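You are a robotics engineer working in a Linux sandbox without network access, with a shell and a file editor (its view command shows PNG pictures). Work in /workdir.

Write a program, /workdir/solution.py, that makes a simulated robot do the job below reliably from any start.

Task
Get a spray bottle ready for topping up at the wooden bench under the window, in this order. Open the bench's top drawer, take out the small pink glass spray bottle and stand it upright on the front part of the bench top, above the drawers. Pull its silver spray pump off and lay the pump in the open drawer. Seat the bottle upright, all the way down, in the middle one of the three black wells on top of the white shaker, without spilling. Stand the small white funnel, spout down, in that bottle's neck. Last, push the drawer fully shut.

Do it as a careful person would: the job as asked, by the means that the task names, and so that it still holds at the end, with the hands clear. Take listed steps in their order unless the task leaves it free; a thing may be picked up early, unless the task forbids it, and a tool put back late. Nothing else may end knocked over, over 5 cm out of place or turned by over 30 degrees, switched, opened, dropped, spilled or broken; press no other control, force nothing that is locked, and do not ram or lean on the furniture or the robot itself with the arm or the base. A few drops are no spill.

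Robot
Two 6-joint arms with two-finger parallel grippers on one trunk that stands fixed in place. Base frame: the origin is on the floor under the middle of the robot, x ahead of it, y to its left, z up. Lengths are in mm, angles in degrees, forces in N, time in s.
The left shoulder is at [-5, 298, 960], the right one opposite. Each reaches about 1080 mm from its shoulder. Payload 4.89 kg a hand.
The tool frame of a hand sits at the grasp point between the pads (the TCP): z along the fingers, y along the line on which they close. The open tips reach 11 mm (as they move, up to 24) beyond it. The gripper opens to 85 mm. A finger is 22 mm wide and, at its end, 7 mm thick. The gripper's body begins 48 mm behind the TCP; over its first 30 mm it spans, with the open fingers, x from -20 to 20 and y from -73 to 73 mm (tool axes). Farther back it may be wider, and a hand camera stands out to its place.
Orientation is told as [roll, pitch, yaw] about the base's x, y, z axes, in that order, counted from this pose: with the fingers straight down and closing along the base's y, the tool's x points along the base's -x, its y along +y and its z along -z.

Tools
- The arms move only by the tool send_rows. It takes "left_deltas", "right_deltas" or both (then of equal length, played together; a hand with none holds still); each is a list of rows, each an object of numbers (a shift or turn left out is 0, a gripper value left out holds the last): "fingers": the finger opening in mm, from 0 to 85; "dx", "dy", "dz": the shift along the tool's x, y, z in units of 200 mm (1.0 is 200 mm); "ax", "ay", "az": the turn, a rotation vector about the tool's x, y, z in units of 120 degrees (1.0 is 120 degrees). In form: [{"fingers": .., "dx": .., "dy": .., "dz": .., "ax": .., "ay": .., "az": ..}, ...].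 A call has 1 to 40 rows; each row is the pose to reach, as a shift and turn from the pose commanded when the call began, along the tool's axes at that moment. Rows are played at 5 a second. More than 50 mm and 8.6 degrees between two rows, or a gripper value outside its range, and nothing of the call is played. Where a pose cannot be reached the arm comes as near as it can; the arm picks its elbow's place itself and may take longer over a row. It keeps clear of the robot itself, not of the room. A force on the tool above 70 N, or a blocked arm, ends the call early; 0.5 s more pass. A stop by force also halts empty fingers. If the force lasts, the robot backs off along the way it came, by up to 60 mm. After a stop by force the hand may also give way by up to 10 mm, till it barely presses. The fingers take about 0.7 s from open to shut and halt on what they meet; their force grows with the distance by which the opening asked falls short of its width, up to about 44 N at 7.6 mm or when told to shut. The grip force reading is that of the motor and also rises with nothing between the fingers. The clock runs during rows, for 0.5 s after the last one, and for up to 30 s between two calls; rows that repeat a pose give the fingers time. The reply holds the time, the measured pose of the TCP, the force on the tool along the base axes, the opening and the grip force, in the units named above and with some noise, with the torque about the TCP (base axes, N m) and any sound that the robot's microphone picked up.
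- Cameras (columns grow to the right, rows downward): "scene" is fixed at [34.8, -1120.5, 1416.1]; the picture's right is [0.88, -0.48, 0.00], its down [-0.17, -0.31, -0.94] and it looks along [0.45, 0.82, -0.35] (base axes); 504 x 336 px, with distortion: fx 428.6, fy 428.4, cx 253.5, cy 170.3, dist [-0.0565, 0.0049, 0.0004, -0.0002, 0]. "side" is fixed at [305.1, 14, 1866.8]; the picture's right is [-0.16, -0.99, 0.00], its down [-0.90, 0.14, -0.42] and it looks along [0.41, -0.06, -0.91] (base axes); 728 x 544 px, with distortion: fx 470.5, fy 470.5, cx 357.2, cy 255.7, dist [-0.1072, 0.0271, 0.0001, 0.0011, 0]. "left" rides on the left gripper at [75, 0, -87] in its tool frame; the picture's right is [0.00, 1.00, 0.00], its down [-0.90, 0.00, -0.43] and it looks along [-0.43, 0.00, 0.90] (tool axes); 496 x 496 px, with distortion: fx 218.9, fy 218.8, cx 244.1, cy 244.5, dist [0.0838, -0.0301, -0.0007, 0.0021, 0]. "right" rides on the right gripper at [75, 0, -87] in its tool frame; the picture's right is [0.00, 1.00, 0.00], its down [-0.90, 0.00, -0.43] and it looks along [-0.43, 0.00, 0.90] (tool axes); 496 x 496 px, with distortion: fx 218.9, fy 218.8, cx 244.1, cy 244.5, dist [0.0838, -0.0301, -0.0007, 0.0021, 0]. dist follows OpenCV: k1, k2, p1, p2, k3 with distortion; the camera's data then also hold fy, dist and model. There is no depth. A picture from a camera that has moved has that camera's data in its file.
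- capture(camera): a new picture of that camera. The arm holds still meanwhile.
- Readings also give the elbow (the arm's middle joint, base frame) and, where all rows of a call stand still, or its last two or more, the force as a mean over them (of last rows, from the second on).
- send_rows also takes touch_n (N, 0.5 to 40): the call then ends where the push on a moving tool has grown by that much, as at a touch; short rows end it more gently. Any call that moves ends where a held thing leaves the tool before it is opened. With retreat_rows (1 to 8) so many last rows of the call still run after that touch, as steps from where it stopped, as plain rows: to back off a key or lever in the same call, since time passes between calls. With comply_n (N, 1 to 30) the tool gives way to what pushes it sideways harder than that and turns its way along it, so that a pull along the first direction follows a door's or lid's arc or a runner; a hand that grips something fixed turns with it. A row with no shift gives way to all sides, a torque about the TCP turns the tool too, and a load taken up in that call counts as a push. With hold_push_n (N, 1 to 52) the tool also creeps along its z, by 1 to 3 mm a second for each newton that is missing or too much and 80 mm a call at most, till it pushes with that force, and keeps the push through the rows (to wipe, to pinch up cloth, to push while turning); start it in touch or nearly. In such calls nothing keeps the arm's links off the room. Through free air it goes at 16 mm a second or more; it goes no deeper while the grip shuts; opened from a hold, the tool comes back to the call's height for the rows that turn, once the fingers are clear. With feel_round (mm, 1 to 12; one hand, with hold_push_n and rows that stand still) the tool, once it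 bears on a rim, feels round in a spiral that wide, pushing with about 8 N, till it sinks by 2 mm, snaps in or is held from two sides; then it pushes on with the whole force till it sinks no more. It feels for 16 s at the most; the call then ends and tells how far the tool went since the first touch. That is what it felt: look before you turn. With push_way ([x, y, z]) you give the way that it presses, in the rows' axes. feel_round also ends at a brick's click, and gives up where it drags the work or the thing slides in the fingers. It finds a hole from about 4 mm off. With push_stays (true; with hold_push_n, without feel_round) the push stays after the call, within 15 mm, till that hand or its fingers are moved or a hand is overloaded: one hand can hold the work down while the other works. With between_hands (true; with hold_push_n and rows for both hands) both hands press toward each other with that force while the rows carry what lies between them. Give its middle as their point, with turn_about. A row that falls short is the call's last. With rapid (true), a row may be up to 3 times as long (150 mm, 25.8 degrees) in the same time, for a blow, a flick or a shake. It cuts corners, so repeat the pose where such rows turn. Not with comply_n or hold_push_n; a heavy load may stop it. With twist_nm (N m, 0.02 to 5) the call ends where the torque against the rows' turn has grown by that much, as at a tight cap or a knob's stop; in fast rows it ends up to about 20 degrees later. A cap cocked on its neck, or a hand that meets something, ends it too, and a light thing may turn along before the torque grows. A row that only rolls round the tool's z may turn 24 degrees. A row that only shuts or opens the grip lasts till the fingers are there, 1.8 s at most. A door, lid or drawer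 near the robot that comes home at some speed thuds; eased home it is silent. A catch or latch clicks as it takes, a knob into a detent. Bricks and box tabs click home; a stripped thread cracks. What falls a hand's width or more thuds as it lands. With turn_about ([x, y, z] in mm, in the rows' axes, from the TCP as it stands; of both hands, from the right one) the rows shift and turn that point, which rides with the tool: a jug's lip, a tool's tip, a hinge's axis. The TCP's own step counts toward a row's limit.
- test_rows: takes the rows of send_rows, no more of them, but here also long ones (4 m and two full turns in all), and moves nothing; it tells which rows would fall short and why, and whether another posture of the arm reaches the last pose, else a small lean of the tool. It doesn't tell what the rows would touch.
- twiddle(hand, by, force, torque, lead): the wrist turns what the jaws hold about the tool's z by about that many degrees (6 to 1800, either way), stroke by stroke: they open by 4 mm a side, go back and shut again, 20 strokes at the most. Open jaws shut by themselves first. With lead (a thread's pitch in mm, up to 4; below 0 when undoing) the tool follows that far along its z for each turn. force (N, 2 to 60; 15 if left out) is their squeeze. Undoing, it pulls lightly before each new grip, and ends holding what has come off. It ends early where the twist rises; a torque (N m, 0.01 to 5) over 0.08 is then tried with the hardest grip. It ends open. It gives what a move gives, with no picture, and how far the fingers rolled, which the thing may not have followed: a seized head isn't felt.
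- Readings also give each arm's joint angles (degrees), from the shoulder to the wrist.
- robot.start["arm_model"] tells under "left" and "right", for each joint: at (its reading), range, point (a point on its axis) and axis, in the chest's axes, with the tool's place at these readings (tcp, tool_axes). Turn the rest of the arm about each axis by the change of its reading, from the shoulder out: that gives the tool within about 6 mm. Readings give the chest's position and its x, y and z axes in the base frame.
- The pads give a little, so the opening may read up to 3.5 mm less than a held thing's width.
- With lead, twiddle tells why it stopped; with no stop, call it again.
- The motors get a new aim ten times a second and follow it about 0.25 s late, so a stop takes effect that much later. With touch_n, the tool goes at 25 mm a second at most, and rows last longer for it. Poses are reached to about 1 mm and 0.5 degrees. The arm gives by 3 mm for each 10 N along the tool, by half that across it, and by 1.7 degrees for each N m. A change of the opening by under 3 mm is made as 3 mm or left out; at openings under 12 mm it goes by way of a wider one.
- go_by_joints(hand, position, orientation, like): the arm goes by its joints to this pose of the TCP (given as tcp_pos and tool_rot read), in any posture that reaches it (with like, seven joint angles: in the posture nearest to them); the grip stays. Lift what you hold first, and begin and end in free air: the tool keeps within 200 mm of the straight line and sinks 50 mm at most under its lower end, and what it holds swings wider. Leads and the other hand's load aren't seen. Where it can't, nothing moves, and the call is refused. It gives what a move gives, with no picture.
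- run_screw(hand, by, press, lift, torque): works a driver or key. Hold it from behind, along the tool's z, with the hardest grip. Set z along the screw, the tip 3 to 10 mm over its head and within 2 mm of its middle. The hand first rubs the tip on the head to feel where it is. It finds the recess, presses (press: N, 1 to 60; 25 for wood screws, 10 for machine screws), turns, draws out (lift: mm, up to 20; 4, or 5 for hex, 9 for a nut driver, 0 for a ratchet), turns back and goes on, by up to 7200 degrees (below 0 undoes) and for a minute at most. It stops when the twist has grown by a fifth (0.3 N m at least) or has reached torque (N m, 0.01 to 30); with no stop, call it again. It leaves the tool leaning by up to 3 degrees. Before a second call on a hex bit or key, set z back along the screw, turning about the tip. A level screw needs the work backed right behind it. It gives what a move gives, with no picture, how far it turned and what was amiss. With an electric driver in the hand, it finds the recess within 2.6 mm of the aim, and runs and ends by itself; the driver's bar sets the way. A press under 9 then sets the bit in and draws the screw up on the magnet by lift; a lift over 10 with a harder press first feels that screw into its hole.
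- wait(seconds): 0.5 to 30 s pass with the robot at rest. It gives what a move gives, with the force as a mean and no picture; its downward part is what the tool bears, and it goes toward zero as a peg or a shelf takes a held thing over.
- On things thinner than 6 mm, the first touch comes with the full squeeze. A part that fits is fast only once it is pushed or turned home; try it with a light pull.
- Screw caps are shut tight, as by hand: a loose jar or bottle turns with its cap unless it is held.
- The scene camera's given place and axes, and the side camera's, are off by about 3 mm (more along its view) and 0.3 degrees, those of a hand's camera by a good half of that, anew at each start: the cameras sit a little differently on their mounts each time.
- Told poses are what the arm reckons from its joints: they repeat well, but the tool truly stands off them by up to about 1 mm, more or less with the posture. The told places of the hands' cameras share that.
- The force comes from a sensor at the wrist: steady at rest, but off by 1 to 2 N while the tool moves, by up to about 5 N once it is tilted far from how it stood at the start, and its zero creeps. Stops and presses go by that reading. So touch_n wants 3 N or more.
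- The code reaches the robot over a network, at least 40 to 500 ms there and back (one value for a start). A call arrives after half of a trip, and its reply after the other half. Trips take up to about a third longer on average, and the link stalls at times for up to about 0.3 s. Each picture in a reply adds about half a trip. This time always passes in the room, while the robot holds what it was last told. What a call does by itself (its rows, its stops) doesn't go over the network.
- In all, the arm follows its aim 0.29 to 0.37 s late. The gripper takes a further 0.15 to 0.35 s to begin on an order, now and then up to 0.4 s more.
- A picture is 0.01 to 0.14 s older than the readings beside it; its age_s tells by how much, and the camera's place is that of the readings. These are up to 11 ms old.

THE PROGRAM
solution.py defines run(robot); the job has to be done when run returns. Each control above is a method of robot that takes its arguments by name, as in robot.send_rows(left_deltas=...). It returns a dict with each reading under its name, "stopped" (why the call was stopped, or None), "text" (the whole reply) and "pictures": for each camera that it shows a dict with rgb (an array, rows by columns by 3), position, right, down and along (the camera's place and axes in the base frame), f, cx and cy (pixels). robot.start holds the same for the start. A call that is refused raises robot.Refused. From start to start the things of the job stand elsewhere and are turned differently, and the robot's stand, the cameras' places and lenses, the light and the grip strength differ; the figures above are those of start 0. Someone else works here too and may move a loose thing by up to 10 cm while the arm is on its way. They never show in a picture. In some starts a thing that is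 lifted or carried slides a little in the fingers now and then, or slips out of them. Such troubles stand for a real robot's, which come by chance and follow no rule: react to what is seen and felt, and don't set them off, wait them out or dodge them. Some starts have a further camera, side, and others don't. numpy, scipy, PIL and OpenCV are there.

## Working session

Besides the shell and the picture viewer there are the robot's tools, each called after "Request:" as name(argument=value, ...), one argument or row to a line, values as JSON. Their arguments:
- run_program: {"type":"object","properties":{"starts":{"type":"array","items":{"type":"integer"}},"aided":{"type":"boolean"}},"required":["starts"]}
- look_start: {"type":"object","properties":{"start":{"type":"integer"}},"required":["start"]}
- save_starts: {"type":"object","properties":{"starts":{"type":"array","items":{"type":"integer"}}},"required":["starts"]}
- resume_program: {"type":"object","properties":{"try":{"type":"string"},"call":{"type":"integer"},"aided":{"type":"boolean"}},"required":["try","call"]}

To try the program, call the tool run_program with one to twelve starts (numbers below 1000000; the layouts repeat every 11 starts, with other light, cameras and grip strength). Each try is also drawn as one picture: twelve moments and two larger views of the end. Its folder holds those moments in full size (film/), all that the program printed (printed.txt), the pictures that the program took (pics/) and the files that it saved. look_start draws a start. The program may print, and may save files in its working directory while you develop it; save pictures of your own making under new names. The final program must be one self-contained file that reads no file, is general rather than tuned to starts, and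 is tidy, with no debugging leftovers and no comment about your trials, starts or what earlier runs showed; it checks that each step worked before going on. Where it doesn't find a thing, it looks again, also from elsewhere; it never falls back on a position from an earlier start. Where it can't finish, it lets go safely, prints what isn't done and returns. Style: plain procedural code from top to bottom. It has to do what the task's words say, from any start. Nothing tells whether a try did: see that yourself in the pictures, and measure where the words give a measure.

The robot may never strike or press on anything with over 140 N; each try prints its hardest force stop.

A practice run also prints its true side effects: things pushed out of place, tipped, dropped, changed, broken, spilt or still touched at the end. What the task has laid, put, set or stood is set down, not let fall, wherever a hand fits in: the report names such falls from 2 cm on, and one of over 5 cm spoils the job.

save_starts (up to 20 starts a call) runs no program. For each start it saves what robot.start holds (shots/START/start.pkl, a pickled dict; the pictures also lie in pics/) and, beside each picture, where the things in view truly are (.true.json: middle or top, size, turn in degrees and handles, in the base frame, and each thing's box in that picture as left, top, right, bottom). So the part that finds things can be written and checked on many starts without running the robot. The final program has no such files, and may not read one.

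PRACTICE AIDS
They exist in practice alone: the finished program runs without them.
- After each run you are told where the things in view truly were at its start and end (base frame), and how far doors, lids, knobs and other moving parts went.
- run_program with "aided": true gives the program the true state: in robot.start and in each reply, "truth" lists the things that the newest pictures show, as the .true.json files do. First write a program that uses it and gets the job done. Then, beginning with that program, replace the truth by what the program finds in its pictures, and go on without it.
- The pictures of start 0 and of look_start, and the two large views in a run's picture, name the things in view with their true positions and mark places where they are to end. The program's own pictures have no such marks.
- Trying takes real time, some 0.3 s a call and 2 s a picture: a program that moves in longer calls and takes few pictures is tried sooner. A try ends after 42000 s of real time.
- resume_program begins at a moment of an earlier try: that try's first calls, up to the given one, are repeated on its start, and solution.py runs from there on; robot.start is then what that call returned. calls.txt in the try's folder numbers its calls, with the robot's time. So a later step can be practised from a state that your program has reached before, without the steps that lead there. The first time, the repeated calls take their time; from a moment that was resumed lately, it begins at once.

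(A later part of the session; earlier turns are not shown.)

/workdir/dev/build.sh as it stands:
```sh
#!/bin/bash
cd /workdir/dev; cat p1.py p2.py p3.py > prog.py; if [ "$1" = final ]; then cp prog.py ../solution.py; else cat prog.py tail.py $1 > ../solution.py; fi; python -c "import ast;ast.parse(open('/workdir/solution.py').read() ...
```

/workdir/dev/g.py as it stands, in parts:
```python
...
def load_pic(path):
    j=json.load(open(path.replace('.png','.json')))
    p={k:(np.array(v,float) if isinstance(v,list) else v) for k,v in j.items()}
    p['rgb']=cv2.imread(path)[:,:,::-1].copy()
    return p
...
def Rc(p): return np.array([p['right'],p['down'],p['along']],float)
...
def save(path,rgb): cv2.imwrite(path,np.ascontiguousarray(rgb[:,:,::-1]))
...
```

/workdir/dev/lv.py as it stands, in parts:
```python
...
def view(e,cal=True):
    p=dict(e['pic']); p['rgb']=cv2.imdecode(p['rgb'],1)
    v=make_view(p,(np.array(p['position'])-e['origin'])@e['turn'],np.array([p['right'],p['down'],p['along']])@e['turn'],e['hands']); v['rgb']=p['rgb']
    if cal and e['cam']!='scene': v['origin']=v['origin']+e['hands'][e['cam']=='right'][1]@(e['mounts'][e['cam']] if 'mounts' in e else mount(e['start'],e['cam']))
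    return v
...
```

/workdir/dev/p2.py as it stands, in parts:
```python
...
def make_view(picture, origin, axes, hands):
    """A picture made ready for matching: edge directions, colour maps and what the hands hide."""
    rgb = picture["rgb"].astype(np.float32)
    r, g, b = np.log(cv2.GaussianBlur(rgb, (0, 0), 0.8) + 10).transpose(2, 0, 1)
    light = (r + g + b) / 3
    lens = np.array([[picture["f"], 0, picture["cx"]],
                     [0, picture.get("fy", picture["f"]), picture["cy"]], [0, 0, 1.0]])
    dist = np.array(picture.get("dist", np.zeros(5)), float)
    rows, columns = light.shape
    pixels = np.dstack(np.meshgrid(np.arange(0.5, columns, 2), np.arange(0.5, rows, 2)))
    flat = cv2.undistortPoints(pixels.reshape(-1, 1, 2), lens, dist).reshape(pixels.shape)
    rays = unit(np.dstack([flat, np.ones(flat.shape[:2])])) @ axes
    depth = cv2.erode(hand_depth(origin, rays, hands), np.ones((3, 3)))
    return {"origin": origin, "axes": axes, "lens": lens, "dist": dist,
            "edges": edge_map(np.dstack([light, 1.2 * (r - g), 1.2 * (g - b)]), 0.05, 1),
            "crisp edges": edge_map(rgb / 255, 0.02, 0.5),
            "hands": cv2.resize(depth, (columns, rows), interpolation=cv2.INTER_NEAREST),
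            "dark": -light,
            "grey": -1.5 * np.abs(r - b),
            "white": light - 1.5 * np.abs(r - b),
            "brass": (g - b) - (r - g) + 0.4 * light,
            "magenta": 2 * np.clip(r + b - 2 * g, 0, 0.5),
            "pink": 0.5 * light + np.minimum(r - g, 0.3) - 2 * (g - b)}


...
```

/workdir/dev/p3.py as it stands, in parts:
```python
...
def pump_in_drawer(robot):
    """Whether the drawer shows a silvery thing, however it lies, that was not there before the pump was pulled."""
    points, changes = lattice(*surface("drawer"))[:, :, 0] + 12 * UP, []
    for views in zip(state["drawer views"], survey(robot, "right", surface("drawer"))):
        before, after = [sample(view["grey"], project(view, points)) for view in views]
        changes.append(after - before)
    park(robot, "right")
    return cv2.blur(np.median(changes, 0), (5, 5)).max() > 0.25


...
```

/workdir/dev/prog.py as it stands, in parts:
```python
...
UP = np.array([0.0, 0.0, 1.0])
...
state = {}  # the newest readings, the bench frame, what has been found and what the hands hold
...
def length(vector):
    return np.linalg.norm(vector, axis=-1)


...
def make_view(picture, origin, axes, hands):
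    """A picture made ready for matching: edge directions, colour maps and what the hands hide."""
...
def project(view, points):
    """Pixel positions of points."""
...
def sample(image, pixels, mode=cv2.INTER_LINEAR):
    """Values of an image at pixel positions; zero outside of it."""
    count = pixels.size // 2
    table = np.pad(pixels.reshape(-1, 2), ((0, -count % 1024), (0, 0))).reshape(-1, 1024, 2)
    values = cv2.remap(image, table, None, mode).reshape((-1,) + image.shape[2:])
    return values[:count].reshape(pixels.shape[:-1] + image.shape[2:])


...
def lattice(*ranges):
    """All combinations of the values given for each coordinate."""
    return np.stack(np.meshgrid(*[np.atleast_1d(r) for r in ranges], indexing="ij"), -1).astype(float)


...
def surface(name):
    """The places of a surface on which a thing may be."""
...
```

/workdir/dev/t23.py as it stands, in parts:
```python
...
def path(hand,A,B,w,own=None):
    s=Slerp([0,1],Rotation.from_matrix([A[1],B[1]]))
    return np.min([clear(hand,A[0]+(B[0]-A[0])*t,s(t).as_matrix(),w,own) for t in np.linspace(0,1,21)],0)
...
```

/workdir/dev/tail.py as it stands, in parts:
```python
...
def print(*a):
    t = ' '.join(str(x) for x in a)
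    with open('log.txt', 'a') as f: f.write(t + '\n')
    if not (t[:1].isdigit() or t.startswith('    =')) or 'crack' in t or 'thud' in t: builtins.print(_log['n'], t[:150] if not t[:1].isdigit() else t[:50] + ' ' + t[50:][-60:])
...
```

Request:
run_program(
  starts=[107,108,109,110,111,112],
)

```text
start 107: the program ran to its end; ended at 728 s after 247 calls; force stops 0; side effects: none; picture: runs/047_start107/film.png
truly, at the start (base frame, mm): top closure drawer middle [843.0, -150.0, 756.0], slid to 0.0 (shut 0.0, open 354.0); bottling bench front top [710.0, -20.0, 900.0], turned -90.0 degrees; shaker middle well top [920.0, -60.0, 984.0], turned -90.0 degrees; funnel middle [708.0, 127.0, 926.0], turned 53.0 degrees; spray flacon middle [690.0, -270.0, 937.0], turned -180.0 degrees; laser engraver door middle [769.0, -541.0, 1039.0], turned to 0.0 degrees (shut 0.0, open 110.0); spray pump middle [759.0, -322.0, 919.0], turned -90.0 degrees
truly, at the end (base frame, mm): top closure drawer middle [843.0, -150.0, 756.0], slid to 0.0 (shut 0.0, open 354.0); spray flacon middle [920.0, -59.0, 1021.0], turned -122.0 degrees; bottling bench front top [710.0, -20.0, 900.0], turned -90.0 degrees; shaker middle well top [920.0, -60.0, 984.0], turned -90.0 degrees; funnel middle [924.0, -61.0, 1062.0], turned -29.0 degrees; spray flacon middle [690.0, 400.0, 937.0], turned -180.0 degrees; laser engraver door middle [769.0, -541.0, 1039.0], turned to 0.0 degrees (shut 0.0, open 110.0); laser engraver start button middle [756.0, -715.0, 1050.0], slid to -0.0 (shut 0.0, open 3.0)
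truly, parts that move: top closure drawer slides from 0 (shut) to 354 (open) mm: 0 at the start, 0 to 337.2 on the way, 0 at the end; laser engraver door turns from 0 (shut) to 110 (open) degrees: 0 at the start, 0 to 0 on the way, 0 at the end; laser engraver start button slides from 0 (shut) to 3 (open) mm: -0 at the start, -0 to -0 on the way, -0 at the end; shaker speed dial turns from 0 (shut) to 180 (open) degrees: 0 at the start, 0 to 0 on the way, 0 at the end; shaker tray slides from 0 (shut) to 12 (open) mm: 0 at the start, 0 to 0 on the way, -0 at the end; middle closure drawer slides from 0 (shut) to 354 (open) mm: 0 at the start, 0 to 0 on the way, 0 at the end; piston filler dose dial turns from 0 (shut) to 180 (open) degrees: 90 at the start, 90 to 90 on the way, 90 at the end; piston filler lever turns from 0 (shut) to 65 (open) degrees: -0 at the start, -0 to -0 on the way, -0 at the end
While trying to lay the pump in the drawer: the pump is not seen in the drawer.
While trying to lay the pump in the drawer: the pump is not seen.
The bottle is ready for topping up.

start 108: the program ran to its end; ended at 509 s after 193 calls; force stops 0; side effects: none; picture: runs/047_start108/film.png
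truly, at the start (base frame, mm): top closure drawer middle [893.0, -250.0, 756.0], slid to 0.0 (shut 0.0, open 354.0); bottling bench front top [760.0, -120.0, 900.0], turned -90.0 degrees; shaker middle well top [970.0, -160.0, 984.0], turned -90.0 degrees; funnel middle [725.0, 149.0, 926.0], turned 41.0 degrees
truly, at the end (base frame, mm): top closure drawer middle [893.0, -250.0, 756.0], slid to 0.0 (shut 0.0, open 354.0); spray flacon middle [968.0, -159.0, 1021.0], turned -170.0 degrees; bottling bench front top [760.0, -120.0, 900.0], turned -90.0 degrees; shaker middle well top [970.0, -160.0, 984.0], turned -90.0 degrees; funnel middle [972.0, -160.0, 1062.0], turned -20.0 degrees; spray flacon middle [740.0, 300.0, 937.0], turned -180.0 degrees; spray pump middle [719.0, 437.0, 919.0], turned -90.0 degrees
truly, parts that move: top closure drawer slides from 0 (shut) to 354 (open) mm: 0 at the start, 0 to 337.9 on the way, 0 at the end; shaker speed dial turns from 0 (shut) to 180 (open) degrees: 0 at the start, 0 to 0 on the way, 0 at the end; shaker tray slides from 0 (shut) to 12 (open) mm: 0 at the start, 0 to 0 on the way, 0 at the end; middle closure drawer slides from 0 (shut) to 354 (open) mm: 0 at the start, 0 to 0 on the way, 0 at the end; piston filler dose dial turns from 0 (shut) to 180 (open) degrees: 90 at the start, 90 to 90 on the way, 90 at the end; piston filler lever turns from 0 (shut) to 65 (open) degrees: -0 at the start, -0 to -0 on the way, -0 at the end; laser engraver door turns from 0 (shut) to 110 (open) degrees: 0 at the start, 0 to 0 on the way, 0 at the end; air rinser valve plate slides from 0 (shut) to 5 (open) mm: -0 at the start, -0 to -0 on the way, -0 at the end
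The bottle is ready for topping up.

start 109: the program ran to its end; ended at 545 s after 213 calls; force stops 0; side effects: none; picture: runs/047_start109/film.png
truly, at the start (base frame, mm): top closure drawer middle [843.0, -200.0, 756.0], slid to 0.0 (shut 0.0, open 354.0); bottling bench front top [710.0, -70.0, 900.0], turned -90.0 degrees; shaker middle well top [920.0, -110.0, 984.0], turned -90.0 degrees; funnel middle [659.0, 119.0, 926.0], turned -40.0 degrees; spray flacon middle [690.0, -320.0, 937.0], turned -180.0 degrees
truly, at the end (base frame, mm): top closure drawer middle [843.0, -200.0, 756.0], slid to 0.0 (shut 0.0, open 354.0); spray flacon middle [919.0, -110.0, 1021.0], turned -170.0 degrees; bottling bench front top [710.0, -70.0, 900.0], turned -90.0 degrees; shaker middle well top [920.0, -110.0, 984.0], turned -90.0 degrees; funnel middle [921.0, -106.0, 1061.0], turned 66.0 degrees; spray flacon middle [690.0, 350.0, 937.0], turned -180.0 degrees; laser engraver door middle [769.0, -591.0, 1039.0], turned to 0.0 degrees (shut 0.0, open 110.0); spray pump middle [669.0, 487.0, 919.0], turned -90.0 degrees
truly, parts that move: top closure drawer slides from 0 (shut) to 354 (open) mm: 0 at the start, 0 to 339.1 on the way, 0 at the end; laser engraver door turns from 0 (shut) to 110 (open) degrees: 0 at the start, 0 to 0 on the way, 0 at the end; shaker speed dial turns from 0 (shut) to 180 (open) degrees: 0 at the start, 0 to 0 on the way, 0 at the end; shaker tray slides from 0 (shut) to 12 (open) mm: 0 at the start, 0 to 0 on the way, -0 at the end; middle closure drawer slides from 0 (shut) to 354 (open) mm: 0 at the start, 0 to 0 on the way, 0 at the end; piston filler dose dial turns from 0 (shut) to 180 (open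) degrees: 90 at the start, 90 to 90 on the way, 90 at the end; piston filler lever turns from 0 (shut) to 65 (open) degrees: -0 at the start, -0 to -0 on the way, -0 at the end; air rinser valve plate slides from 0 (shut) to 5 (open) mm: -0 at the start, -0 to -0 on the way, -0 at the end
While trying to stand the funnel in the bottle: the funnel is no longer where it was seen.
The bottle is ready for topping up.

start 110: the program ran to its end; ended at 490 s after 193 calls; force stops 0; side effects: none; picture: runs/047_start110/film.png
truly, at the start (base frame, mm): top closure drawer middle [843.0, -200.0, 756.0], slid to 0.0 (shut 0.0, open 354.0); bottling bench front top [710.0, -70.0, 900.0], turned -90.0 degrees; shaker middle well top [920.0, -110.0, 984.0], turned -90.0 degrees; funnel middle [723.0, 230.0, 926.0], turned -170.0 degrees; spray flacon middle [690.0, -320.0, 937.0], turned -180.0 degrees; spray pump middle [759.0, -372.0, 919.0], turned -90.0 degrees; laser engraver door middle [769.0, -591.0, 1039.0], turned to 0.0 degrees (shut 0.0, open 110.0)
truly, at the end (base frame, mm): top closure drawer middle [843.0, -200.0, 756.0], slid to 0.0 (shut 0.0, open 354.0); spray flacon middle [920.0, -109.0, 1021.0], turned -170.0 degrees; bottling bench front top [710.0, -70.0, 900.0], turned -90.0 degrees; shaker middle well top [920.0, -110.0, 984.0], turned -90.0 degrees; funnel middle [917.0, -106.0, 1061.0], turned 136.0 degrees; spray flacon middle [690.0, 350.0, 937.0], turned -180.0 degrees; laser engraver door middle [769.0, -591.0, 1039.0], turned to 0.0 degrees (shut 0.0, open 110.0); spray pump middle [669.0, 487.0, 919.0], turned -90.0 degrees
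truly, parts that move: top closure drawer slides from 0 (shut) to 354 (open) mm: 0 at the start, 0 to 336.8 on the way, 0 at the end; laser engraver door turns from 0 (shut) to 110 (open) degrees: 0 at the start, 0 to 0 on the way, 0 at the end; shaker speed dial turns from 0 (shut) to 180 (open) degrees: 0 at the start, 0 to 0 on the way, 0 at the end; shaker tray slides from 0 (shut) to 12 (open) mm: 0 at the start, 0 to 0 on the way, -0 at the end; middle closure drawer slides from 0 (shut) to 354 (open) mm: 0 at the start, 0 to 0 on the way, 0 at the end; piston filler dose dial turns from 0 (shut) to 180 (open) degrees: 90 at the start, 90 to 90 on the way, 90 at the end; piston filler lever turns from 0 (shut) to 65 (open) degrees: -0 at the start, -0 to -0 on the way, -0 at the end; air rinser valve plate slides from 0 (shut) to 5 (open) mm: -0 at the start, -0 to -0 on the way, -0 at the end
The bottle is ready for topping up.

start 111: the program ran to its end; ended at 513 s after 193 calls; force stops 0; side effects: none; picture: runs/047_start111/film.png
truly, at the start (base frame, mm): top closure drawer middle [893.0, -250.0, 756.0], slid to 0.0 (shut 0.0, open 354.0); bottling bench front top [760.0, -120.0, 900.0], turned -90.0 degrees; shaker middle well top [970.0, -160.0, 984.0], turned -90.0 degrees; funnel middle [775.0, 22.0, 926.0], turned 28.0 degrees; spray flacon middle [740.0, -370.0, 937.0], turned -180.0 degrees
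truly, at the end (base frame, mm): top closure drawer middle [893.0, -250.0, 756.0], slid to 0.0 (shut 0.0, open 354.0); spray flacon middle [970.0, -161.0, 1021.0], turned -169.0 degrees; bottling bench front top [760.0, -120.0, 900.0], turned -90.0 degrees; shaker middle well top [970.0, -160.0, 984.0], turned -90.0 degrees; funnel middle [974.0, -162.0, 1061.0], turned -5.0 degrees; spray flacon middle [740.0, 300.0, 937.0], turned -180.0 degrees; spray pump middle [719.0, 437.0, 919.0], turned -90.0 degrees
truly, parts that move: top closure drawer slides from 0 (shut) to 354 (open) mm: 0 at the start, 0 to 335.1 on the way, 0 at the end; shaker speed dial turns from 0 (shut) to 180 (open) degrees: 0 at the start, 0 to 0 on the way, 0 at the end; shaker tray slides from 0 (shut) to 12 (open) mm: 0 at the start, 0 to 0.1 on the way, 0.1 at the end; middle closure drawer slides from 0 (shut) to 354 (open) mm: 0 at the start, 0 to 0 on the way, 0 at the end; piston filler dose dial turns from 0 (shut) to 180 (open) degrees: 90 at the start, 90 to 90 on the way, 90 at the end; laser engraver door turns from 0 (shut) to 110 (open) degrees: 0 at the start, 0 to 0 on the way, 0 at the end; piston filler lever turns from 0 (shut) to 65 (open) degrees: -0 at the start, -0 to -0 on the way, -0 at the end; air rinser valve plate slides from 0 (shut) to 5 (open) mm: -0 at the start, -0 to -0 on the way, -0 at the end
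The bottle is ready for topping up.

start 112: the program ran to its end; ended at 534 s after 195 calls; force stops 0; side effects: none; picture: runs/047_start112/film.png
truly, at the start (base frame, mm): top closure drawer middle [843.0, -200.0, 756.0], slid to 0.0 (shut 0.0, open 354.0); bottling bench front top [710.0, -70.0, 900.0], turned -90.0 degrees; shaker middle well top [920.0, -110.0, 984.0], turned -90.0 degrees; funnel middle [711.0, 92.0, 926.0], turned 52.0 degrees; spray flacon middle [690.0, -320.0, 937.0], turned 180.0 degrees
truly, at the end (base frame, mm): top closure drawer middle [843.0, -200.0, 756.0], slid to 0.0 (shut 0.0, open 354.0); spray flacon middle [918.0, -111.0, 1021.0], turned -170.0 degrees; bottling bench front top [710.0, -70.0, 900.0], turned -90.0 degrees; shaker middle well top [920.0, -110.0, 984.0], turned -90.0 degrees; funnel middle [922.0, -113.0, 1062.0], turned -24.0 degrees; spray flacon middle [690.0, 350.0, 937.0], turned 180.0 degrees; laser engraver door middle [769.0, -591.0, 1039.0], turned to 0.0 degrees (shut 0.0, open 110.0); spray pump middle [669.0, 487.0, 919.0], turned -90.0 degrees
truly, parts that move: top closure drawer slides from 0 (shut) to 354 (open) mm: 0 at the start, 0 to 338.1 on the way, 0 at the end; laser engraver door turns from 0 (shut) to 110 (open) degrees: 0 at the start, 0 to 0 on the way, 0 at the end; shaker speed dial turns from 0 (shut) to 180 (open) degrees: 0 at the start, 0 to 0 on the way, 0 at the end; shaker tray slides from 0 (shut) to 12 (open) mm: 0 at the start, 0 to 0 on the way, 0 at the end; middle closure drawer slides from 0 (shut) to 354 (open) mm: 0 at the start, 0 to 0 on the way, 0 at the end; piston filler dose dial turns from 0 (shut) to 180 (open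) degrees: 90 at the start, 90 to 90 on the way, 90 at the end; piston filler lever turns from 0 (shut) to 65 (open) degrees: -0 at the start, -0 to -0 on the way, -0 at the end; air rinser valve plate slides from 0 (shut) to 5 (open) mm: -0 at the start, -0 to -0 on the way, -0 at the end
The bottle is ready for topping up.
```

```bash
cd /workdir/runs/047_start107; ls pics | grep png | tr '\n' ' '; cat printed.txt; sed -n '45,135p' calls.txt | tr '\n' ';'
```

```text
000_left.png 000_right.png 000_scene.png 000_side.png 002_left.png 004_right.png 009_left.png 012_left.png 015_left.png 017_left.png 028_left.png 034_right.png 036_right.png 040_right.png 043_right.png 045_right.png 048_right.png 064_right.png 066_right.png 069_right.png 071_right.png 074_right.png 075_right.png 078_right.png 116_right.png 118_right.png 120_right.png 125_right.png 126_right.png 129_right.png 131_right.png 133_right.png 138_left.png 140_left.png 142_left.png 145_left.png 147_left.png 149_left.png 152_left.png 154_left.png 156_left.png 159_left.png 161_left.png 163_left.png 168_right.png 169_right.png 171_right.png 173_right.png 175_right.png 180_right.png 182_right.png 185_right.png 188_right.png 197_left.png 198_right.png 207_right.png 209_right.png 214_left.png 216_left.png 218_left.png 220_left.png 221_left.png 223_left.png 234_left.png 235_right.png 251_left.png 252_right.png 253_left.png 254_right.png 257_left.png 258_right.png 261_left.png 262_right.png 271_right.png 273_right.png 278_left.png 288_left.png While trying to lay the pump in the drawer: the pump is not seen in the drawer.
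While trying to lay the pump in the drawer: the pump is not seen.
The bottle is ready for topping up.
45 108.7 s send_rows;46 111.4 s send_rows;47 112.8 s send_rows;48 113.1 s capture;49 116.5 s send_rows;50 116.7 s capture;51 118.9 s send_rows;52 119.1 s capture;53 121.4 s send_rows;54 121.6 s capture;55 125.6 s send_rows;56 125.8 s capture;57 126.8 s capture;58 130.1 s send_rows;59 132.2 s send_rows;60 132.3 s capture;61 136.2 s send_rows;62 138.3 s send_rows;63 142.7 s send_rows;64 144.8 s send_rows;65 147.9 s send_rows;66 149.9 s send_rows;67 153.4 s send_rows;68 157.0 s send_rows;69 159.8 s send_rows;70 161.2 s send_rows;71 163.2 s send_rows;72 165.6 s send_rows;73 168.0 s send_rows;74 172.4 s send_rows;75 176.9 s send_rows;76 181.8 s send_rows;77 190.1 s send_rows;78 194.0 s send_rows;79 195.7 s send_rows;80 197.5 s send_rows;81 199.9 s send_rows;82 202.4 s send_rows;83 204.8 s send_rows;84 206.7 s send_rows;85 207.9 s send_rows;86 213.3 s send_rows;87 217.7 s send_rows;88 221.8 s send_rows;89 222.0 s capture;90 224.2 s send_rows;91 224.4 s capture;92 226.7 s send_rows;93 226.9 s capture;94 229.6 s send_rows;95 234.2 s send_rows;96 240.3 s send_rows;97 240.5 s capture;98 241.6 s capture;99 244.6 s send_rows;100 244.8 s capture;101 247.1 s send_rows;102 247.2 s capture;103 249.6 s send_rows;104 249.8 s capture;105 252.5 s send_rows;106 257.1 s send_rows;107 261.3 s send_rows;108 261.5 s capture;109 263.7 s send_rows;110 263.9 s capture;111 266.2 s send_rows;112 266.4 s capture;113 298.6 s send_rows;114 298.8 s capture;115 301.0 s send_rows;116 301.2 s capture;117 303.5 s send_rows;118 303.7 s capture;119 336.6 s send_rows;120 336.8 s capture;121 339.1 s send_rows;122 339.3 s capture;123 341.2 s send_rows;124 341.4 s capture;125 375.5 s send_rows;126 375.8 s capture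;127 378.0 s send_rows;128 378.2 s capture;129 380.9 s send_rows;130 381.0 s capture;131 413.5 s send_rows;132 417.0 s send_rows;133 423.0 s send_rows;134 423.2 s capture;135 424.3 s capture;
```

View /workdir/runs/047_start107/film.png

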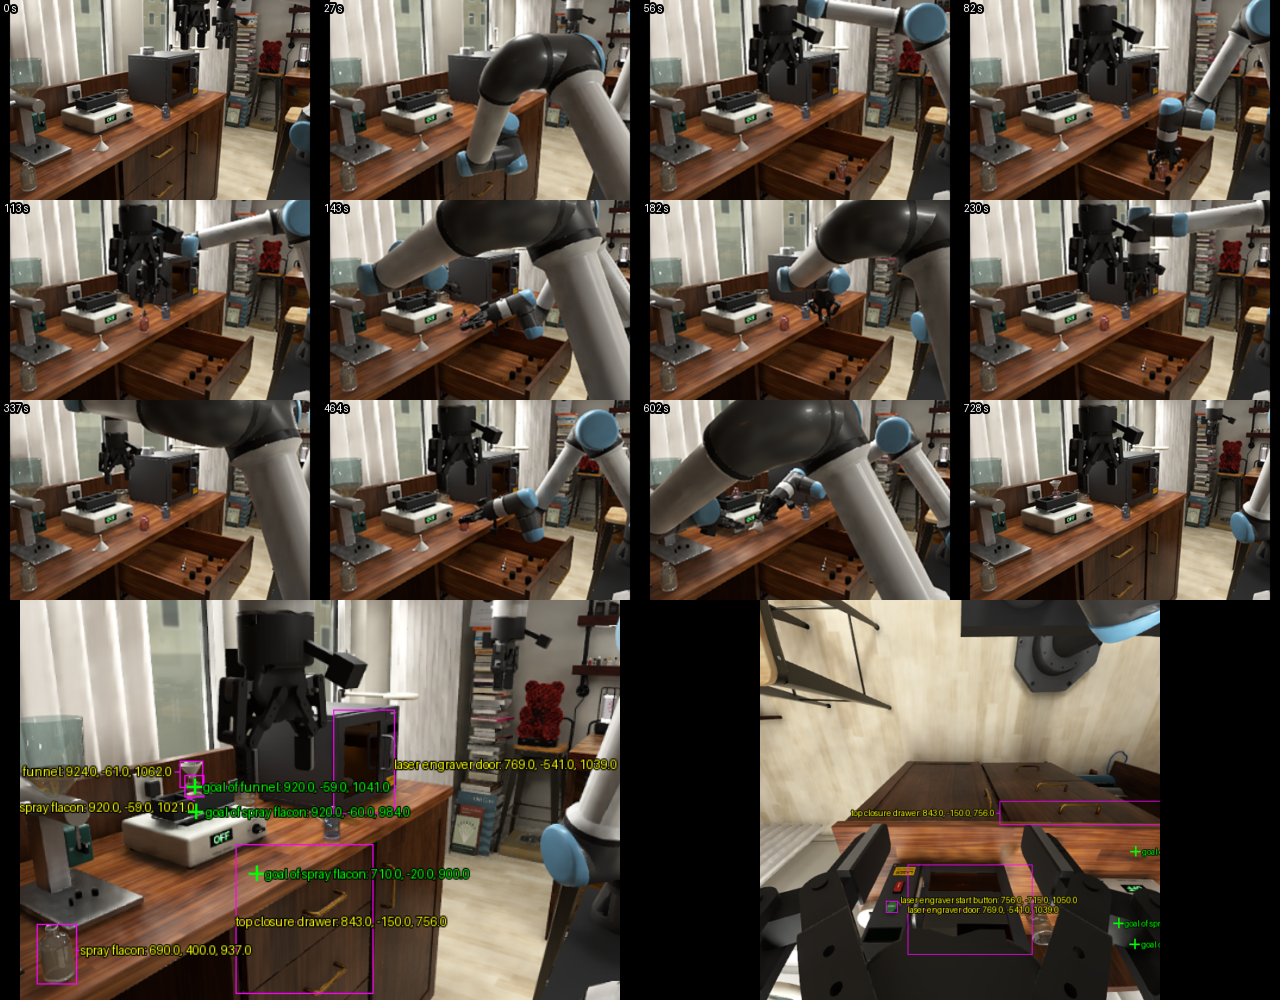

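```bash
cd /workdir/dev; cat > diff2.py <<'E'
from t import *
import os
O={0:(630,-200),2:(630,-200),3:(630,-200),6:(630,-200),10:(630,-200),1:(680,-250),4:(680,-250),9:(680,-250),5:(630,-150),8:(630,-150),7:(580,-250)}
def surveys(run):
    st=int(run.split('start')[1]); o=np.r_[O[st%11],0]; out=[]
    for f in sorted(glob.glob(f'../runs/{run}/pics/*_right.png')):
        p=load_pic(f); q=np.array(p['position'])-o
        if abs(q[2]-1052)<12 and q[0]<-100 and p['along'][2]<-.85:
            v=make_view(p,q,Rc(p),[]); v['rgb']=p['rgb']; v['f']=os.path.basename(f); out.append(v)
    return out
if __name__=='__main__':
  import sys
  state['handle']=np.array([-358,0,798.]); pts=lattice(*surface('drawer'))[:,:,0]+12*UP; crops=[]
  for run in sys.argv[1:]:
    S=surveys(run); print(run,[v['f'][:3] for v in S])
    for k in range(6,len(S),3):
      out=''
      for name in ('grey','white'):
        ch=[sample(b[name],project(b,pts))-sample(a[name],project(a,pts)) for a,b in zip(S[3:6],S[k:k+3])]
        for kk in (3,5):
          m=cv2.blur(np.median(ch,0),(kk,kk)); P=pts.reshape(-1,3)[m.argmax()]; far=length(pts-P)>80
          out+=f' | {name}{kk} {m.max():.2f}/{m[far].max():.2f}'
      print('  ',k,out,P)
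    if run==sys.argv[1]: save('m.png',np.hstack([cv2.resize(v['rgb'][:330],None,fx=1.3,fy=1.3) for v in (S[4],S[6],S[7])]))
E
python diff2.py 047_start107 047_start108 047_start109 047_start110 047_start111 047_start112
```

```text
047_start107 ['040', '043', '045', '066', '069', '071', '116', '118', '120', '129', '131', '133', '171', '173', '175']
   6  | grey3 0.32/0.16 | grey5 0.23/0.10 | white3 0.27/0.12 | white5 0.15/0.07 [-85. -54. 729.]
   9  | grey3 0.33/0.16 | grey5 0.24/0.07 | white3 0.36/0.16 | white5 0.23/0.11 [-85. -51. 729.]
   12  | grey3 0.33/0.17 | grey5 0.24/0.07 | white3 0.34/0.24 | white5 0.22/0.10 [-82. -54. 729.]
047_start108 ['039', '041', '043', '063', '065', '067', '107', '109', '111']
   6  | grey3 0.73/0.09 | grey5 0.54/0.07 | white3 0.88/0.17 | white5 0.56/0.12 [-205. -111.  729.]
047_start109 ['039', '041', '043', '064', '066', '068', '108', '110', '112']
   6  | grey3 0.87/0.09 | grey5 0.71/0.07 | white3 1.16/0.12 | white5 0.77/0.08 [-217. -105.  729.]
047_start110 ['040', '042', '044', '064', '066', '068', '108', '110', '112']
   6  | grey3 0.44/0.07 | grey5 0.34/0.05 | white3 0.64/0.18 | white5 0.42/0.13 [-175.  -90.  729.]
047_start111 ['039', '041', '043', '064', '066', '068', '108', '110', '112']
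   6  | grey3 0.67/0.07 | grey5 0.43/0.05 | white3 1.00/0.12 | white5 0.59/0.08 [-190.   24.  729.]
047_start112 ['040', '043', '045', '066', '068', '070', '110', '112', '114']
   6  | grey3 0.97/0.10 | grey5 0.76/0.09 | white3 1.31/0.20 | white5 0.72/0.15 [-199.  -57.  729.]
```

View /workdir/dev/m.png

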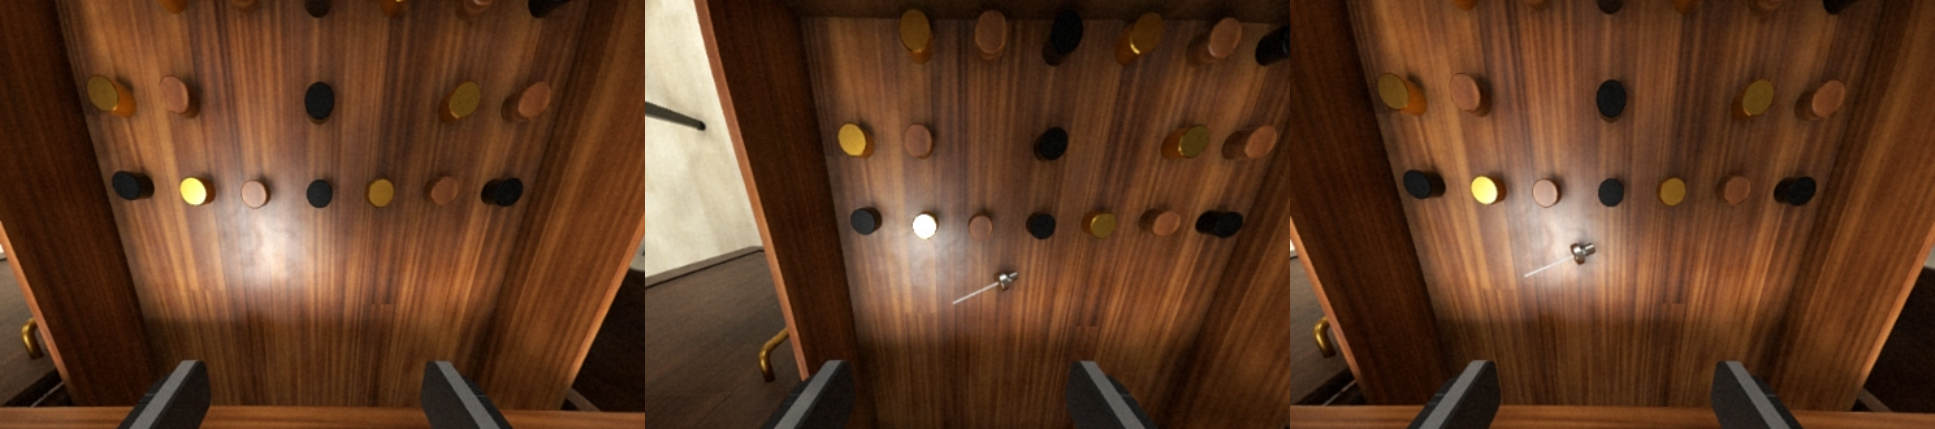

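```bash
cd /workdir/dev; cat > diff3.py <<'E'
from diff2 import *
from scipy.ndimage import minimum_filter
state['handle']=np.array([-358,0,798.]); pts=lattice(*surface('drawer'))[:,:,0]+12*UP
def tol(a,b,k):
    K=np.ones((k,k)); return np.maximum(0,np.maximum(b-cv2.dilate(a,K),cv2.erode(a,K)-b))
S_=lambda v,im: sample(im,project(v,pts))
E=lambda v:length(v['crisp edges'])
E2=lambda v:length(v['edges'])
M={'grey':lambda a,b:S_(b,b['grey'])-S_(a,a['grey']),
 'tolwhite':lambda a,b:tol(S_(a,a['white']),S_(b,b['white']),3),
 'toldark':lambda a,b:tol(S_(a,a['dark']),S_(b,b['dark']),3),
 'edge':lambda a,b:S_(b,E(b))-S_(a,E(a)),
 'edgetol':lambda a,b:np.maximum(0,S_(b,E(b))-S_(a,cv2.dilate(E(a),np.ones((5,5))))),
 'ledgetol':lambda a,b:np.maximum(0,S_(b,E2(b))-S_(a,cv2.dilate(E2(a),np.ones((5,5))))),
}
for run in ['047_start107','047_start108','047_start109','047_start110','047_start111','047_start112','045_start103','045_start2','045_start7','045_start16','045_start20','045_start15','044_start103','037_start2','040_start2']:
    S=surveys(run); k0=3 if run[:3]>'043' else 0
    if len(S)<k0+6: print(run,'few',len(S)); continue
    out=''
    for name,f in M.items():
        ch=[f(a,b) for a,b in zip(S[k0:k0+3],S[k0+3:k0+6])]
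        m=cv2.blur(np.median(ch,0),(5,5)); P=pts.reshape(-1,3)[m.argmax()]; far=length(pts-P)>85
        out+=f' | {name} {m.max():.3f}/{m[far].max():.3f}'
    print(run.ljust(13),out)
E
python diff3.py
```

```text
047_start107   | grey 0.226/0.105 | tolwhite 0.522/0.065 | toldark 0.476/0.038 | edge 0.160/0.004 | edgetol 0.140/0.000 | ledgetol 0.455/0.004
047_start108   | grey 0.544/0.068 | tolwhite 0.681/0.046 | toldark 0.507/0.050 | edge 0.138/0.006 | edgetol 0.131/0.000 | ledgetol 0.513/0.008
047_start109   | grey 0.709/0.072 | tolwhite 0.784/0.046 | toldark 0.428/0.047 | edge 0.121/0.007 | edgetol 0.114/0.000 | ledgetol 0.509/0.007
047_start110   | grey 0.338/0.045 | tolwhite 0.519/0.034 | toldark 0.532/0.020 | edge 0.149/0.009 | edgetol 0.134/0.000 | ledgetol 0.441/0.002
047_start111   | grey 0.431/0.046 | tolwhite 0.596/0.020 | toldark 0.227/0.018 | edge 0.169/0.007 | edgetol 0.156/0.000 | ledgetol 0.392/0.002
047_start112   | grey 0.761/0.090 | tolwhite 0.831/0.053 | toldark 0.554/0.048 | edge 0.163/0.009 | edgetol 0.147/0.000 | ledgetol 0.315/0.005
045_start103   | grey 0.732/0.059 | tolwhite 0.972/0.025 | toldark 0.393/0.023 | edge 0.173/0.008 | edgetol 0.159/0.000 | ledgetol 0.409/0.001
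045_start2     | grey 0.474/0.068 | tolwhite 0.716/0.043 | toldark 0.289/0.047 | edge 0.151/0.008 | edgetol 0.141/0.001 | ledgetol 0.349/0.002
045_start7     | grey 0.518/0.076 | tolwhite 0.654/0.049 | toldark 0.589/0.050 | edge 0.159/0.004 | edgetol 0.138/0.000 | ledgetol 0.395/0.018
045_start16    | grey 0.659/0.065 | tolwhite 0.685/0.035 | toldark 0.491/0.020 | edge 0.139/0.008 | edgetol 0.128/0.000 | ledgetol 0.321/0.005
045_start20    | grey 0.570/0.054 | tolwhite 0.618/0.037 | toldark 0.547/0.022 | edge 0.148/0.006 | edgetol 0.130/0.000 | ledgetol 0.494/0.004
045_start15    | grey 0.845/0.111 | tolwhite 1.025/0.069 | toldark 0.415/0.026 | edge 0.136/0.010 | edgetol 0.123/0.001 | ledgetol 0.493/0.009
044_start103   | grey 1.014/0.091 | tolwhite 1.505/0.035 | toldark 0.553/0.028 | edge 0.138/0.022 | edgetol 0.131/0.001 | ledgetol 0.555/0.003
037_start2     | grey 0.058/0.052 | tolwhite 0.029/0.021 | toldark 0.017/0.013 | edge 0.011/0.009 | edgetol 0.000/0.000 | ledgetol 0.003/0.003
040_start2     | grey 0.091/0.069 | tolwhite 0.051/0.026 | toldark 0.037/0.025 | edge 0.007/0.006 | edgetol 0.001/0.001 | ledgetol 0.007/0.002
```

```bash
cd /workdir/dev; python - <<'E'
s=open('p2.py').read()
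s=s.replace('''            "grey": -1.5 * np.abs(r - b),
''','')
open('p2.py','w').write(s)
s=open('p3.py').read()
s=s.replace('"""Whether the drawer shows a silvery thing, however it lies, that was not there before the pump was pulled."""','"""Whether the drawer shows the edges of a thing, however it lies, that was not there before the pump was pulled."""')
s=s.replace('[sample(view["grey"], project(view, points)) for view in views]','[sample(length(view["crisp edges"]), project(view, points)) for view in views]').replace('(5, 5)).max() > 0.25','(5, 5)).max() > 0.05')
open('p3.py','w').write(s)
E
./build.sh final; awk 'length>120' ../solution.py; grep -n -A32 "^def pump_in_drawer" ../solution.py
```

```text
1080:def pump_in_drawer(robot):
1081-    """Whether the drawer shows the edges of a thing, however it lies, that was not there before the pump was pulled."""
1082-    points, changes = lattice(*surface("drawer"))[:, :, 0] + 12 * UP, []
1083-    for views in zip(state["drawer views"], survey(robot, "right", surface("drawer"))):
1084-        before, after = [sample(length(view["crisp edges"]), project(view, points)) for view in views]
1085-        changes.append(after - before)
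1086-    park(robot, "right")
1087-    return cv2.blur(np.median(changes, 0), (5, 5)).max() > 0.05
1088-
1089-
1090-def move_pump(robot):
1091-    """Bring the pump into the drawer: from the bottle or, if it has slipped, from where it lies on the bench."""
1092-    if "drawer views" not in state:
1093-        state["drawer views"] = survey(robot, "right", surface("drawer"))
1094-    spot = pump_spot(state["drawer views"])
1095-    if not state["loads"]["left"]:
1096-        foot = bottle_at_front(robot, bottle_score)
1097-        views = [look(robot, "right")]
1098-        if closed_bottle_score(views, foot[None]) > open_bottle_score(views, foot[None]):
1099-            pull_pump(robot, foot)
1100-        elif pump_in_drawer(robot):
1101-            return
1102-        else:
1103-            point, axis = find(robot, "left", "pump", pump_score, ("bench middle", "bench left"))
1104-            take_lying(robot, "left", "pump", "pump", pump_score, point, axis)
1105-    lay_pump(robot, *spot)
1106-    park(robot, "left")
1107-    check(pump_in_drawer(robot), "the pump is not seen in the drawer")
1108-
1109-
1110-# ---------------------------------------------------------------- the funnel
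1111-
1112-def tab_way(views, mouth):
```

Request:
run_program(
  starts=[113,114,115,116,117,118],
)

```text
start 113: the program ran to its end; ended at 532 s after 193 calls; force stops 0; side effects: none; picture: runs/048_start113/film.png
truly, at the start (base frame, mm): top closure drawer middle [843.0, -200.0, 756.0], slid to 0.0 (shut 0.0, open 354.0); bottling bench front top [710.0, -70.0, 900.0], turned -90.0 degrees; shaker middle well top [920.0, -110.0, 984.0], turned -90.0 degrees; funnel middle [672.0, 139.0, 926.0], turned 144.0 degrees; spray flacon middle [690.0, -320.0, 937.0], turned 180.0 degrees; spray pump middle [759.0, -373.0, 919.0], turned -90.0 degrees
truly, at the end (base frame, mm): top closure drawer middle [843.0, -200.0, 756.0], slid to -0.0 (shut 0.0, open 354.0); spray flacon middle [919.0, -108.0, 1021.0], turned -173.0 degrees; bottling bench front top [710.0, -70.0, 900.0], turned -90.0 degrees; shaker middle well top [920.0, -110.0, 984.0], turned -90.0 degrees; funnel middle [919.0, -112.0, 1062.0], turned -91.0 degrees; spray flacon middle [690.0, 350.0, 937.0], turned 180.0 degrees; laser engraver door middle [769.0, -591.0, 1039.0], turned to 0.0 degrees (shut 0.0, open 110.0); spray pump middle [669.0, 487.0, 919.0], turned -90.0 degrees
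truly, parts that move: top closure drawer slides from 0 (shut) to 354 (open) mm: 0 at the start, 0 to 335.4 on the way, -0 at the end; laser engraver door turns from 0 (shut) to 110 (open) degrees: 0 at the start, 0 to 0 on the way, 0 at the end; shaker speed dial turns from 0 (shut) to 180 (open) degrees: 0 at the start, 0 to 0 on the way, 0 at the end; shaker tray slides from 0 (shut) to 12 (open) mm: 0 at the start, 0 to 0 on the way, -0 at the end; middle closure drawer slides from 0 (shut) to 354 (open) mm: 0 at the start, 0 to 0 on the way, 0 at the end; piston filler dose dial turns from 0 (shut) to 180 (open) degrees: 90 at the start, 90 to 90 on the way, 90 at the end; piston filler lever turns from 0 (shut) to 65 (open) degrees: -0 at the start, -0 to -0 on the way, -0 at the end; air rinser valve plate slides from 0 (shut) to 5 (open) mm: -0 at the start, -0 to -0 on the way, -0 at the end
The bottle is ready for topping up.

start 114: the program ran to its end; ended at 515 s after 196 calls; force stops 0; side effects: none; picture: runs/048_start114/film.png
truly, at the start (base frame, mm): top closure drawer middle [893.0, -250.0, 756.0], slid to 0.0 (shut 0.0, open 354.0); bottling bench front top [760.0, -120.0, 900.0], turned -90.0 degrees; shaker middle well top [970.0, -160.0, 984.0], turned -90.0 degrees; funnel middle [739.0, 140.0, 926.0], turned -98.0 degrees
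truly, at the end (base frame, mm): top closure drawer middle [893.0, -250.0, 756.0], slid to 0.0 (shut 0.0, open 354.0); spray flacon middle [970.0, -160.0, 1021.0], turned -170.0 degrees; bottling bench front top [760.0, -120.0, 900.0], turned -90.0 degrees; shaker middle well top [970.0, -161.0, 984.0], turned -90.0 degrees; funnel middle [968.0, -156.0, 1061.0], turned 122.0 degrees; spray flacon middle [740.0, 300.0, 937.0], turned 180.0 degrees; spray pump middle [719.0, 437.0, 919.0], turned -90.0 degrees
truly, parts that move: top closure drawer slides from 0 (shut) to 354 (open) mm: 0 at the start, 0 to 335.3 on the way, 0 at the end; shaker speed dial turns from 0 (shut) to 180 (open) degrees: 0 at the start, 0 to 0 on the way, 0 at the end; shaker tray slides from 0 (shut) to 12 (open) mm: 0 at the start, 0 to 0.6 on the way, 0.6 at the end; middle closure drawer slides from 0 (shut) to 354 (open) mm: 0 at the start, 0 to 0 on the way, 0 at the end; piston filler dose dial turns from 0 (shut) to 180 (open) degrees: 90 at the start, 90 to 90 on the way, 90 at the end; piston filler lever turns from 0 (shut) to 65 (open) degrees: -0 at the start, -0 to -0 on the way, -0 at the end; air rinser valve plate slides from 0 (shut) to 5 (open) mm: -0 at the start, -0 to -0 on the way, -0 at the end
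The bottle is ready for topping up.

start 115: the program ran to its end; ended at 527 s after 194 calls; force stops 0; side effects: none; picture: runs/048_start115/film.png
truly, at the start (base frame, mm): top closure drawer middle [843.0, -150.0, 756.0], slid to 0.0 (shut 0.0, open 354.0); bottling bench front top [710.0, -20.0, 900.0], turned -90.0 degrees; shaker middle well top [920.0, -60.0, 984.0], turned -90.0 degrees; funnel middle [721.0, 247.0, 926.0], turned 7.0 degrees
truly, at the end (base frame, mm): top closure drawer middle [843.0, -150.0, 756.0], slid to 0.0 (shut 0.0, open 354.0); spray flacon middle [920.0, -60.0, 1021.0], turned 179.0 degrees; bottling bench front top [710.0, -20.0, 900.0], turned -90.0 degrees; shaker middle well top [920.0, -60.0, 984.0], turned -90.0 degrees; funnel middle [924.0, -59.0, 1061.0], turned 17.0 degrees; spray flacon middle [690.0, 400.0, 937.0], turned -180.0 degrees; laser engraver door middle [769.0, -541.0, 1039.0], turned to 0.0 degrees (shut 0.0, open 110.0); laser engraver start button middle [756.0, -715.0, 1050.0], slid to -0.0 (shut 0.0, open 3.0)
truly, parts that move: top closure drawer slides from 0 (shut) to 354 (open) mm: 0 at the start, 0 to 335.1 on the way, 0 at the end; laser engraver door turns from 0 (shut) to 110 (open) degrees: 0 at the start, 0 to 0 on the way, 0 at the end; laser engraver start button slides from 0 (shut) to 3 (open) mm: -0 at the start, -0 to -0 on the way, -0 at the end; shaker speed dial turns from 0 (shut) to 180 (open) degrees: 0 at the start, 0 to 0 on the way, 0 at the end; shaker tray slides from 0 (shut) to 12 (open) mm: 0 at the start, 0 to 0.2 on the way, 0.2 at the end; middle closure drawer slides from 0 (shut) to 354 (open) mm: 0 at the start, 0 to 0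 on the way, 0 at the end; piston filler dose dial turns from 0 (shut) to 180 (open) degrees: 90 at the start, 90 to 90 on the way, 90 at the end; piston filler lever turns from 0 (shut) to 65 (open) degrees: -0 at the start, -0 to -0 on the way, -0 at the end
The bottle is ready for topping up.

start 116: the program ran to its end; ended at 525 s after 195 calls; force stops 0; side effects: none; picture: runs/048_start116/film.png
truly, at the start (base frame, mm): top closure drawer middle [843.0, -200.0, 756.0], slid to 0.0 (shut 0.0, open 354.0); bottling bench front top [710.0, -70.0, 900.0], turned -90.0 degrees; shaker middle well top [920.0, -110.0, 984.0], turned -90.0 degrees; funnel middle [674.0, 130.0, 926.0], turned -44.0 degrees; spray flacon middle [690.0, -320.0, 937.0], turned -180.0 degrees
truly, at the end (base frame, mm): top closure drawer middle [843.0, -200.0, 756.0], slid to 0.0 (shut 0.0, open 354.0); spray flacon middle [919.0, -111.0, 1021.0], turned -170.0 degrees; bottling bench front top [710.0, -70.0, 900.0], turned -90.0 degrees; shaker middle well top [920.0, -110.0, 984.0], turned -90.0 degrees; funnel middle [920.0, -107.0, 1061.0], turned 67.0 degrees; spray flacon middle [690.0, 350.0, 937.0], turned -180.0 degrees; laser engraver door middle [769.0, -591.0, 1039.0], turned to 0.0 degrees (shut 0.0, open 110.0); spray pump middle [669.0, 487.0, 919.0], turned -90.0 degrees
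truly, parts that move: top closure drawer slides from 0 (shut) to 354 (open) mm: 0 at the start, 0 to 337.7 on the way, 0 at the end; laser engraver door turns from 0 (shut) to 110 (open) degrees: 0 at the start, 0 to 0 on the way, 0 at the end; shaker speed dial turns from 0 (shut) to 180 (open) degrees: 0 at the start, 0 to 0 on the way, 0 at the end; shaker tray slides from 0 (shut) to 12 (open) mm: 0 at the start, 0 to 0 on the way, -0 at the end; middle closure drawer slides from 0 (shut) to 354 (open) mm: 0 at the start, 0 to 0 on the way, 0 at the end; piston filler dose dial turns from 0 (shut) to 180 (open) degrees: 90 at the start, 90 to 90 on the way, 90 at the end; piston filler lever turns from 0 (shut) to 65 (open) degrees: -0 at the start, -0 to -0 on the way, -0 at the end; air rinser valve plate slides from 0 (shut) to 5 (open) mm: -0 at the start, -0 to -0 on the way, -0 at the end
The bottle is ready for topping up.

start 117: the program ran to its end; ended at 473 s after 194 calls; force stops 0; side effects: none; picture: runs/048_start117/film.png
truly, at the start (base frame, mm): top closure drawer middle [793.0, -250.0, 756.0], slid to 0.0 (shut 0.0, open 354.0); bottling bench front top [660.0, -120.0, 900.0], turned -90.0 degrees; shaker middle well top [870.0, -160.0, 984.0], turned -90.0 degrees; funnel middle [622.0, 142.0, 926.0], turned 54.0 degrees; spray flacon middle [640.0, -370.0, 937.0], turned -180.0 degrees; spray pump middle [709.0, -422.0, 919.0], turned -90.0 degrees
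truly, at the end (base frame, mm): top closure drawer middle [793.0, -250.0, 756.0], slid to 0.0 (shut 0.0, open 354.0); spray flacon middle [868.0, -159.0, 1021.0], turned -174.0 degrees; bottling bench front top [660.0, -120.0, 900.0], turned -90.0 degrees; shaker middle well top [870.0, -160.0, 984.0], turned -90.0 degrees; funnel middle [872.0, -161.0, 1062.0], turned -29.0 degrees; spray flacon middle [640.0, 299.0, 937.0], turned 180.0 degrees; spray pump middle [619.0, 437.0, 919.0], turned -90.0 degrees; laser engraver door middle [719.0, -641.0, 1039.0], turned to 0.0 degrees (shut 0.0, open 110.0); spray flacon middle [640.0, -370.0, 937.0], turned -180.0 degrees; air rinser valve plate middle [770.0, 400.0, 982.0], slid to -0.0 (shut 0.0, open 5.0); piston filler lever middle [844.0, 236.0, 1209.0], turned to -0.0 degrees (shut 0.0, open 65.0); laser engraver start button middle [706.0, -815.0, 1050.0], slid to -0.0 (shut 0.0, open 3.0)
truly, parts that move: top closure drawer slides from 0 (shut) to 354 (open) mm: 0 at the start, 0 to 298.7 on the way, 0 at the end; laser engraver door turns from 0 (shut) to 110 (open) degrees: 0 at the start, 0 to 0 on the way, 0 at the end; laser engraver start button slides from 0 (shut) to 3 (open) mm: -0 at the start, -0 to -0 on the way, -0 at the end; shaker speed dial turns from 0 (shut) to 180 (open) degrees: 0 at the start, 0 to 0 on the way, 0 at the end; shaker tray slides from 0 (shut) to 12 (open) mm: 0 at the start, 0 to 0 on the way, 0 at the end; middle closure drawer slides from 0 (shut) to 354 (open) mm: 0 at the start, 0 to 0 on the way, 0 at the end; piston filler lever turns from 0 (shut) to 65 (open) degrees: -0 at the start, -0 to -0 on the way, -0 at the end; air rinser valve plate slides from 0 (shut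) to 5 (open) mm: -0 at the start, -0 to -0 on the way, -0 at the end
The bottle is ready for topping up.

start 118: the program ran to its end; ended at 699 s after 230 calls; force stops 0; side effects: none; picture: runs/048_start118/film.png
truly, at the start (base frame, mm): top closure drawer middle [843.0, -150.0, 756.0], slid to 0.0 (shut 0.0, open 354.0); bottling bench front top [710.0, -20.0, 900.0], turned -90.0 degrees; shaker middle well top [920.0, -60.0, 984.0], turned -90.0 degrees; funnel middle [708.0, 127.0, 926.0], turned 53.0 degrees; spray flacon middle [690.0, -270.0, 937.0], turned -180.0 degrees; spray pump middle [759.0, -322.0, 919.0], turned -90.0 degrees; laser engraver door middle [769.0, -541.0, 1039.0], turned to 0.0 degrees (shut 0.0, open 110.0)
truly, at the end (base frame, mm): top closure drawer middle [843.0, -150.0, 756.0], slid to -0.0 (shut 0.0, open 354.0); spray flacon middle [919.0, -60.0, 1021.0], turned -125.0 degrees; bottling bench front top [710.0, -20.0, 900.0], turned -90.0 degrees; shaker middle well top [920.0, -60.0, 984.0], turned -90.0 degrees; funnel middle [923.0, -63.0, 1062.0], turned -33.0 degrees; spray flacon middle [690.0, 400.0, 937.0], turned -180.0 degrees; laser engraver door middle [769.0, -541.0, 1039.0], turned to 0.0 degrees (shut 0.0, open 110.0); laser engraver start button middle [756.0, -715.0, 1050.0], slid to -0.0 (shut 0.0, open 3.0)
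truly, parts that move: top closure drawer slides from 0 (shut) to 354 (open) mm: 0 at the start, 0 to 334 on the way, -0 at the end; laser engraver door turns from 0 (shut) to 110 (open) degrees: 0 at the start, 0 to 0 on the way, 0 at the end; laser engraver start button slides from 0 (shut) to 3 (open) mm: -0 at the start, -0 to -0 on the way, -0 at the end; shaker speed dial turns from 0 (shut) to 180 (open) degrees: 0 at the start, 0 to 0 on the way, 0 at the end; shaker tray slides from 0 (shut) to 12 (open) mm: 0 at the start, 0 to 0 on the way, -0 at the end; middle closure drawer slides from 0 (shut) to 354 (open) mm: 0 at the start, 0 to 0 on the way, 0 at the end; piston filler dose dial turns from 0 (shut) to 180 (open) degrees: 90 at the start, 90 to 90 on the way, 90 at the end; piston filler lever turns from 0 (shut) to 65 (open) degrees: -0 at the start, -0 to -0 on the way, -0 at the end
The bottle is ready for topping up.
```

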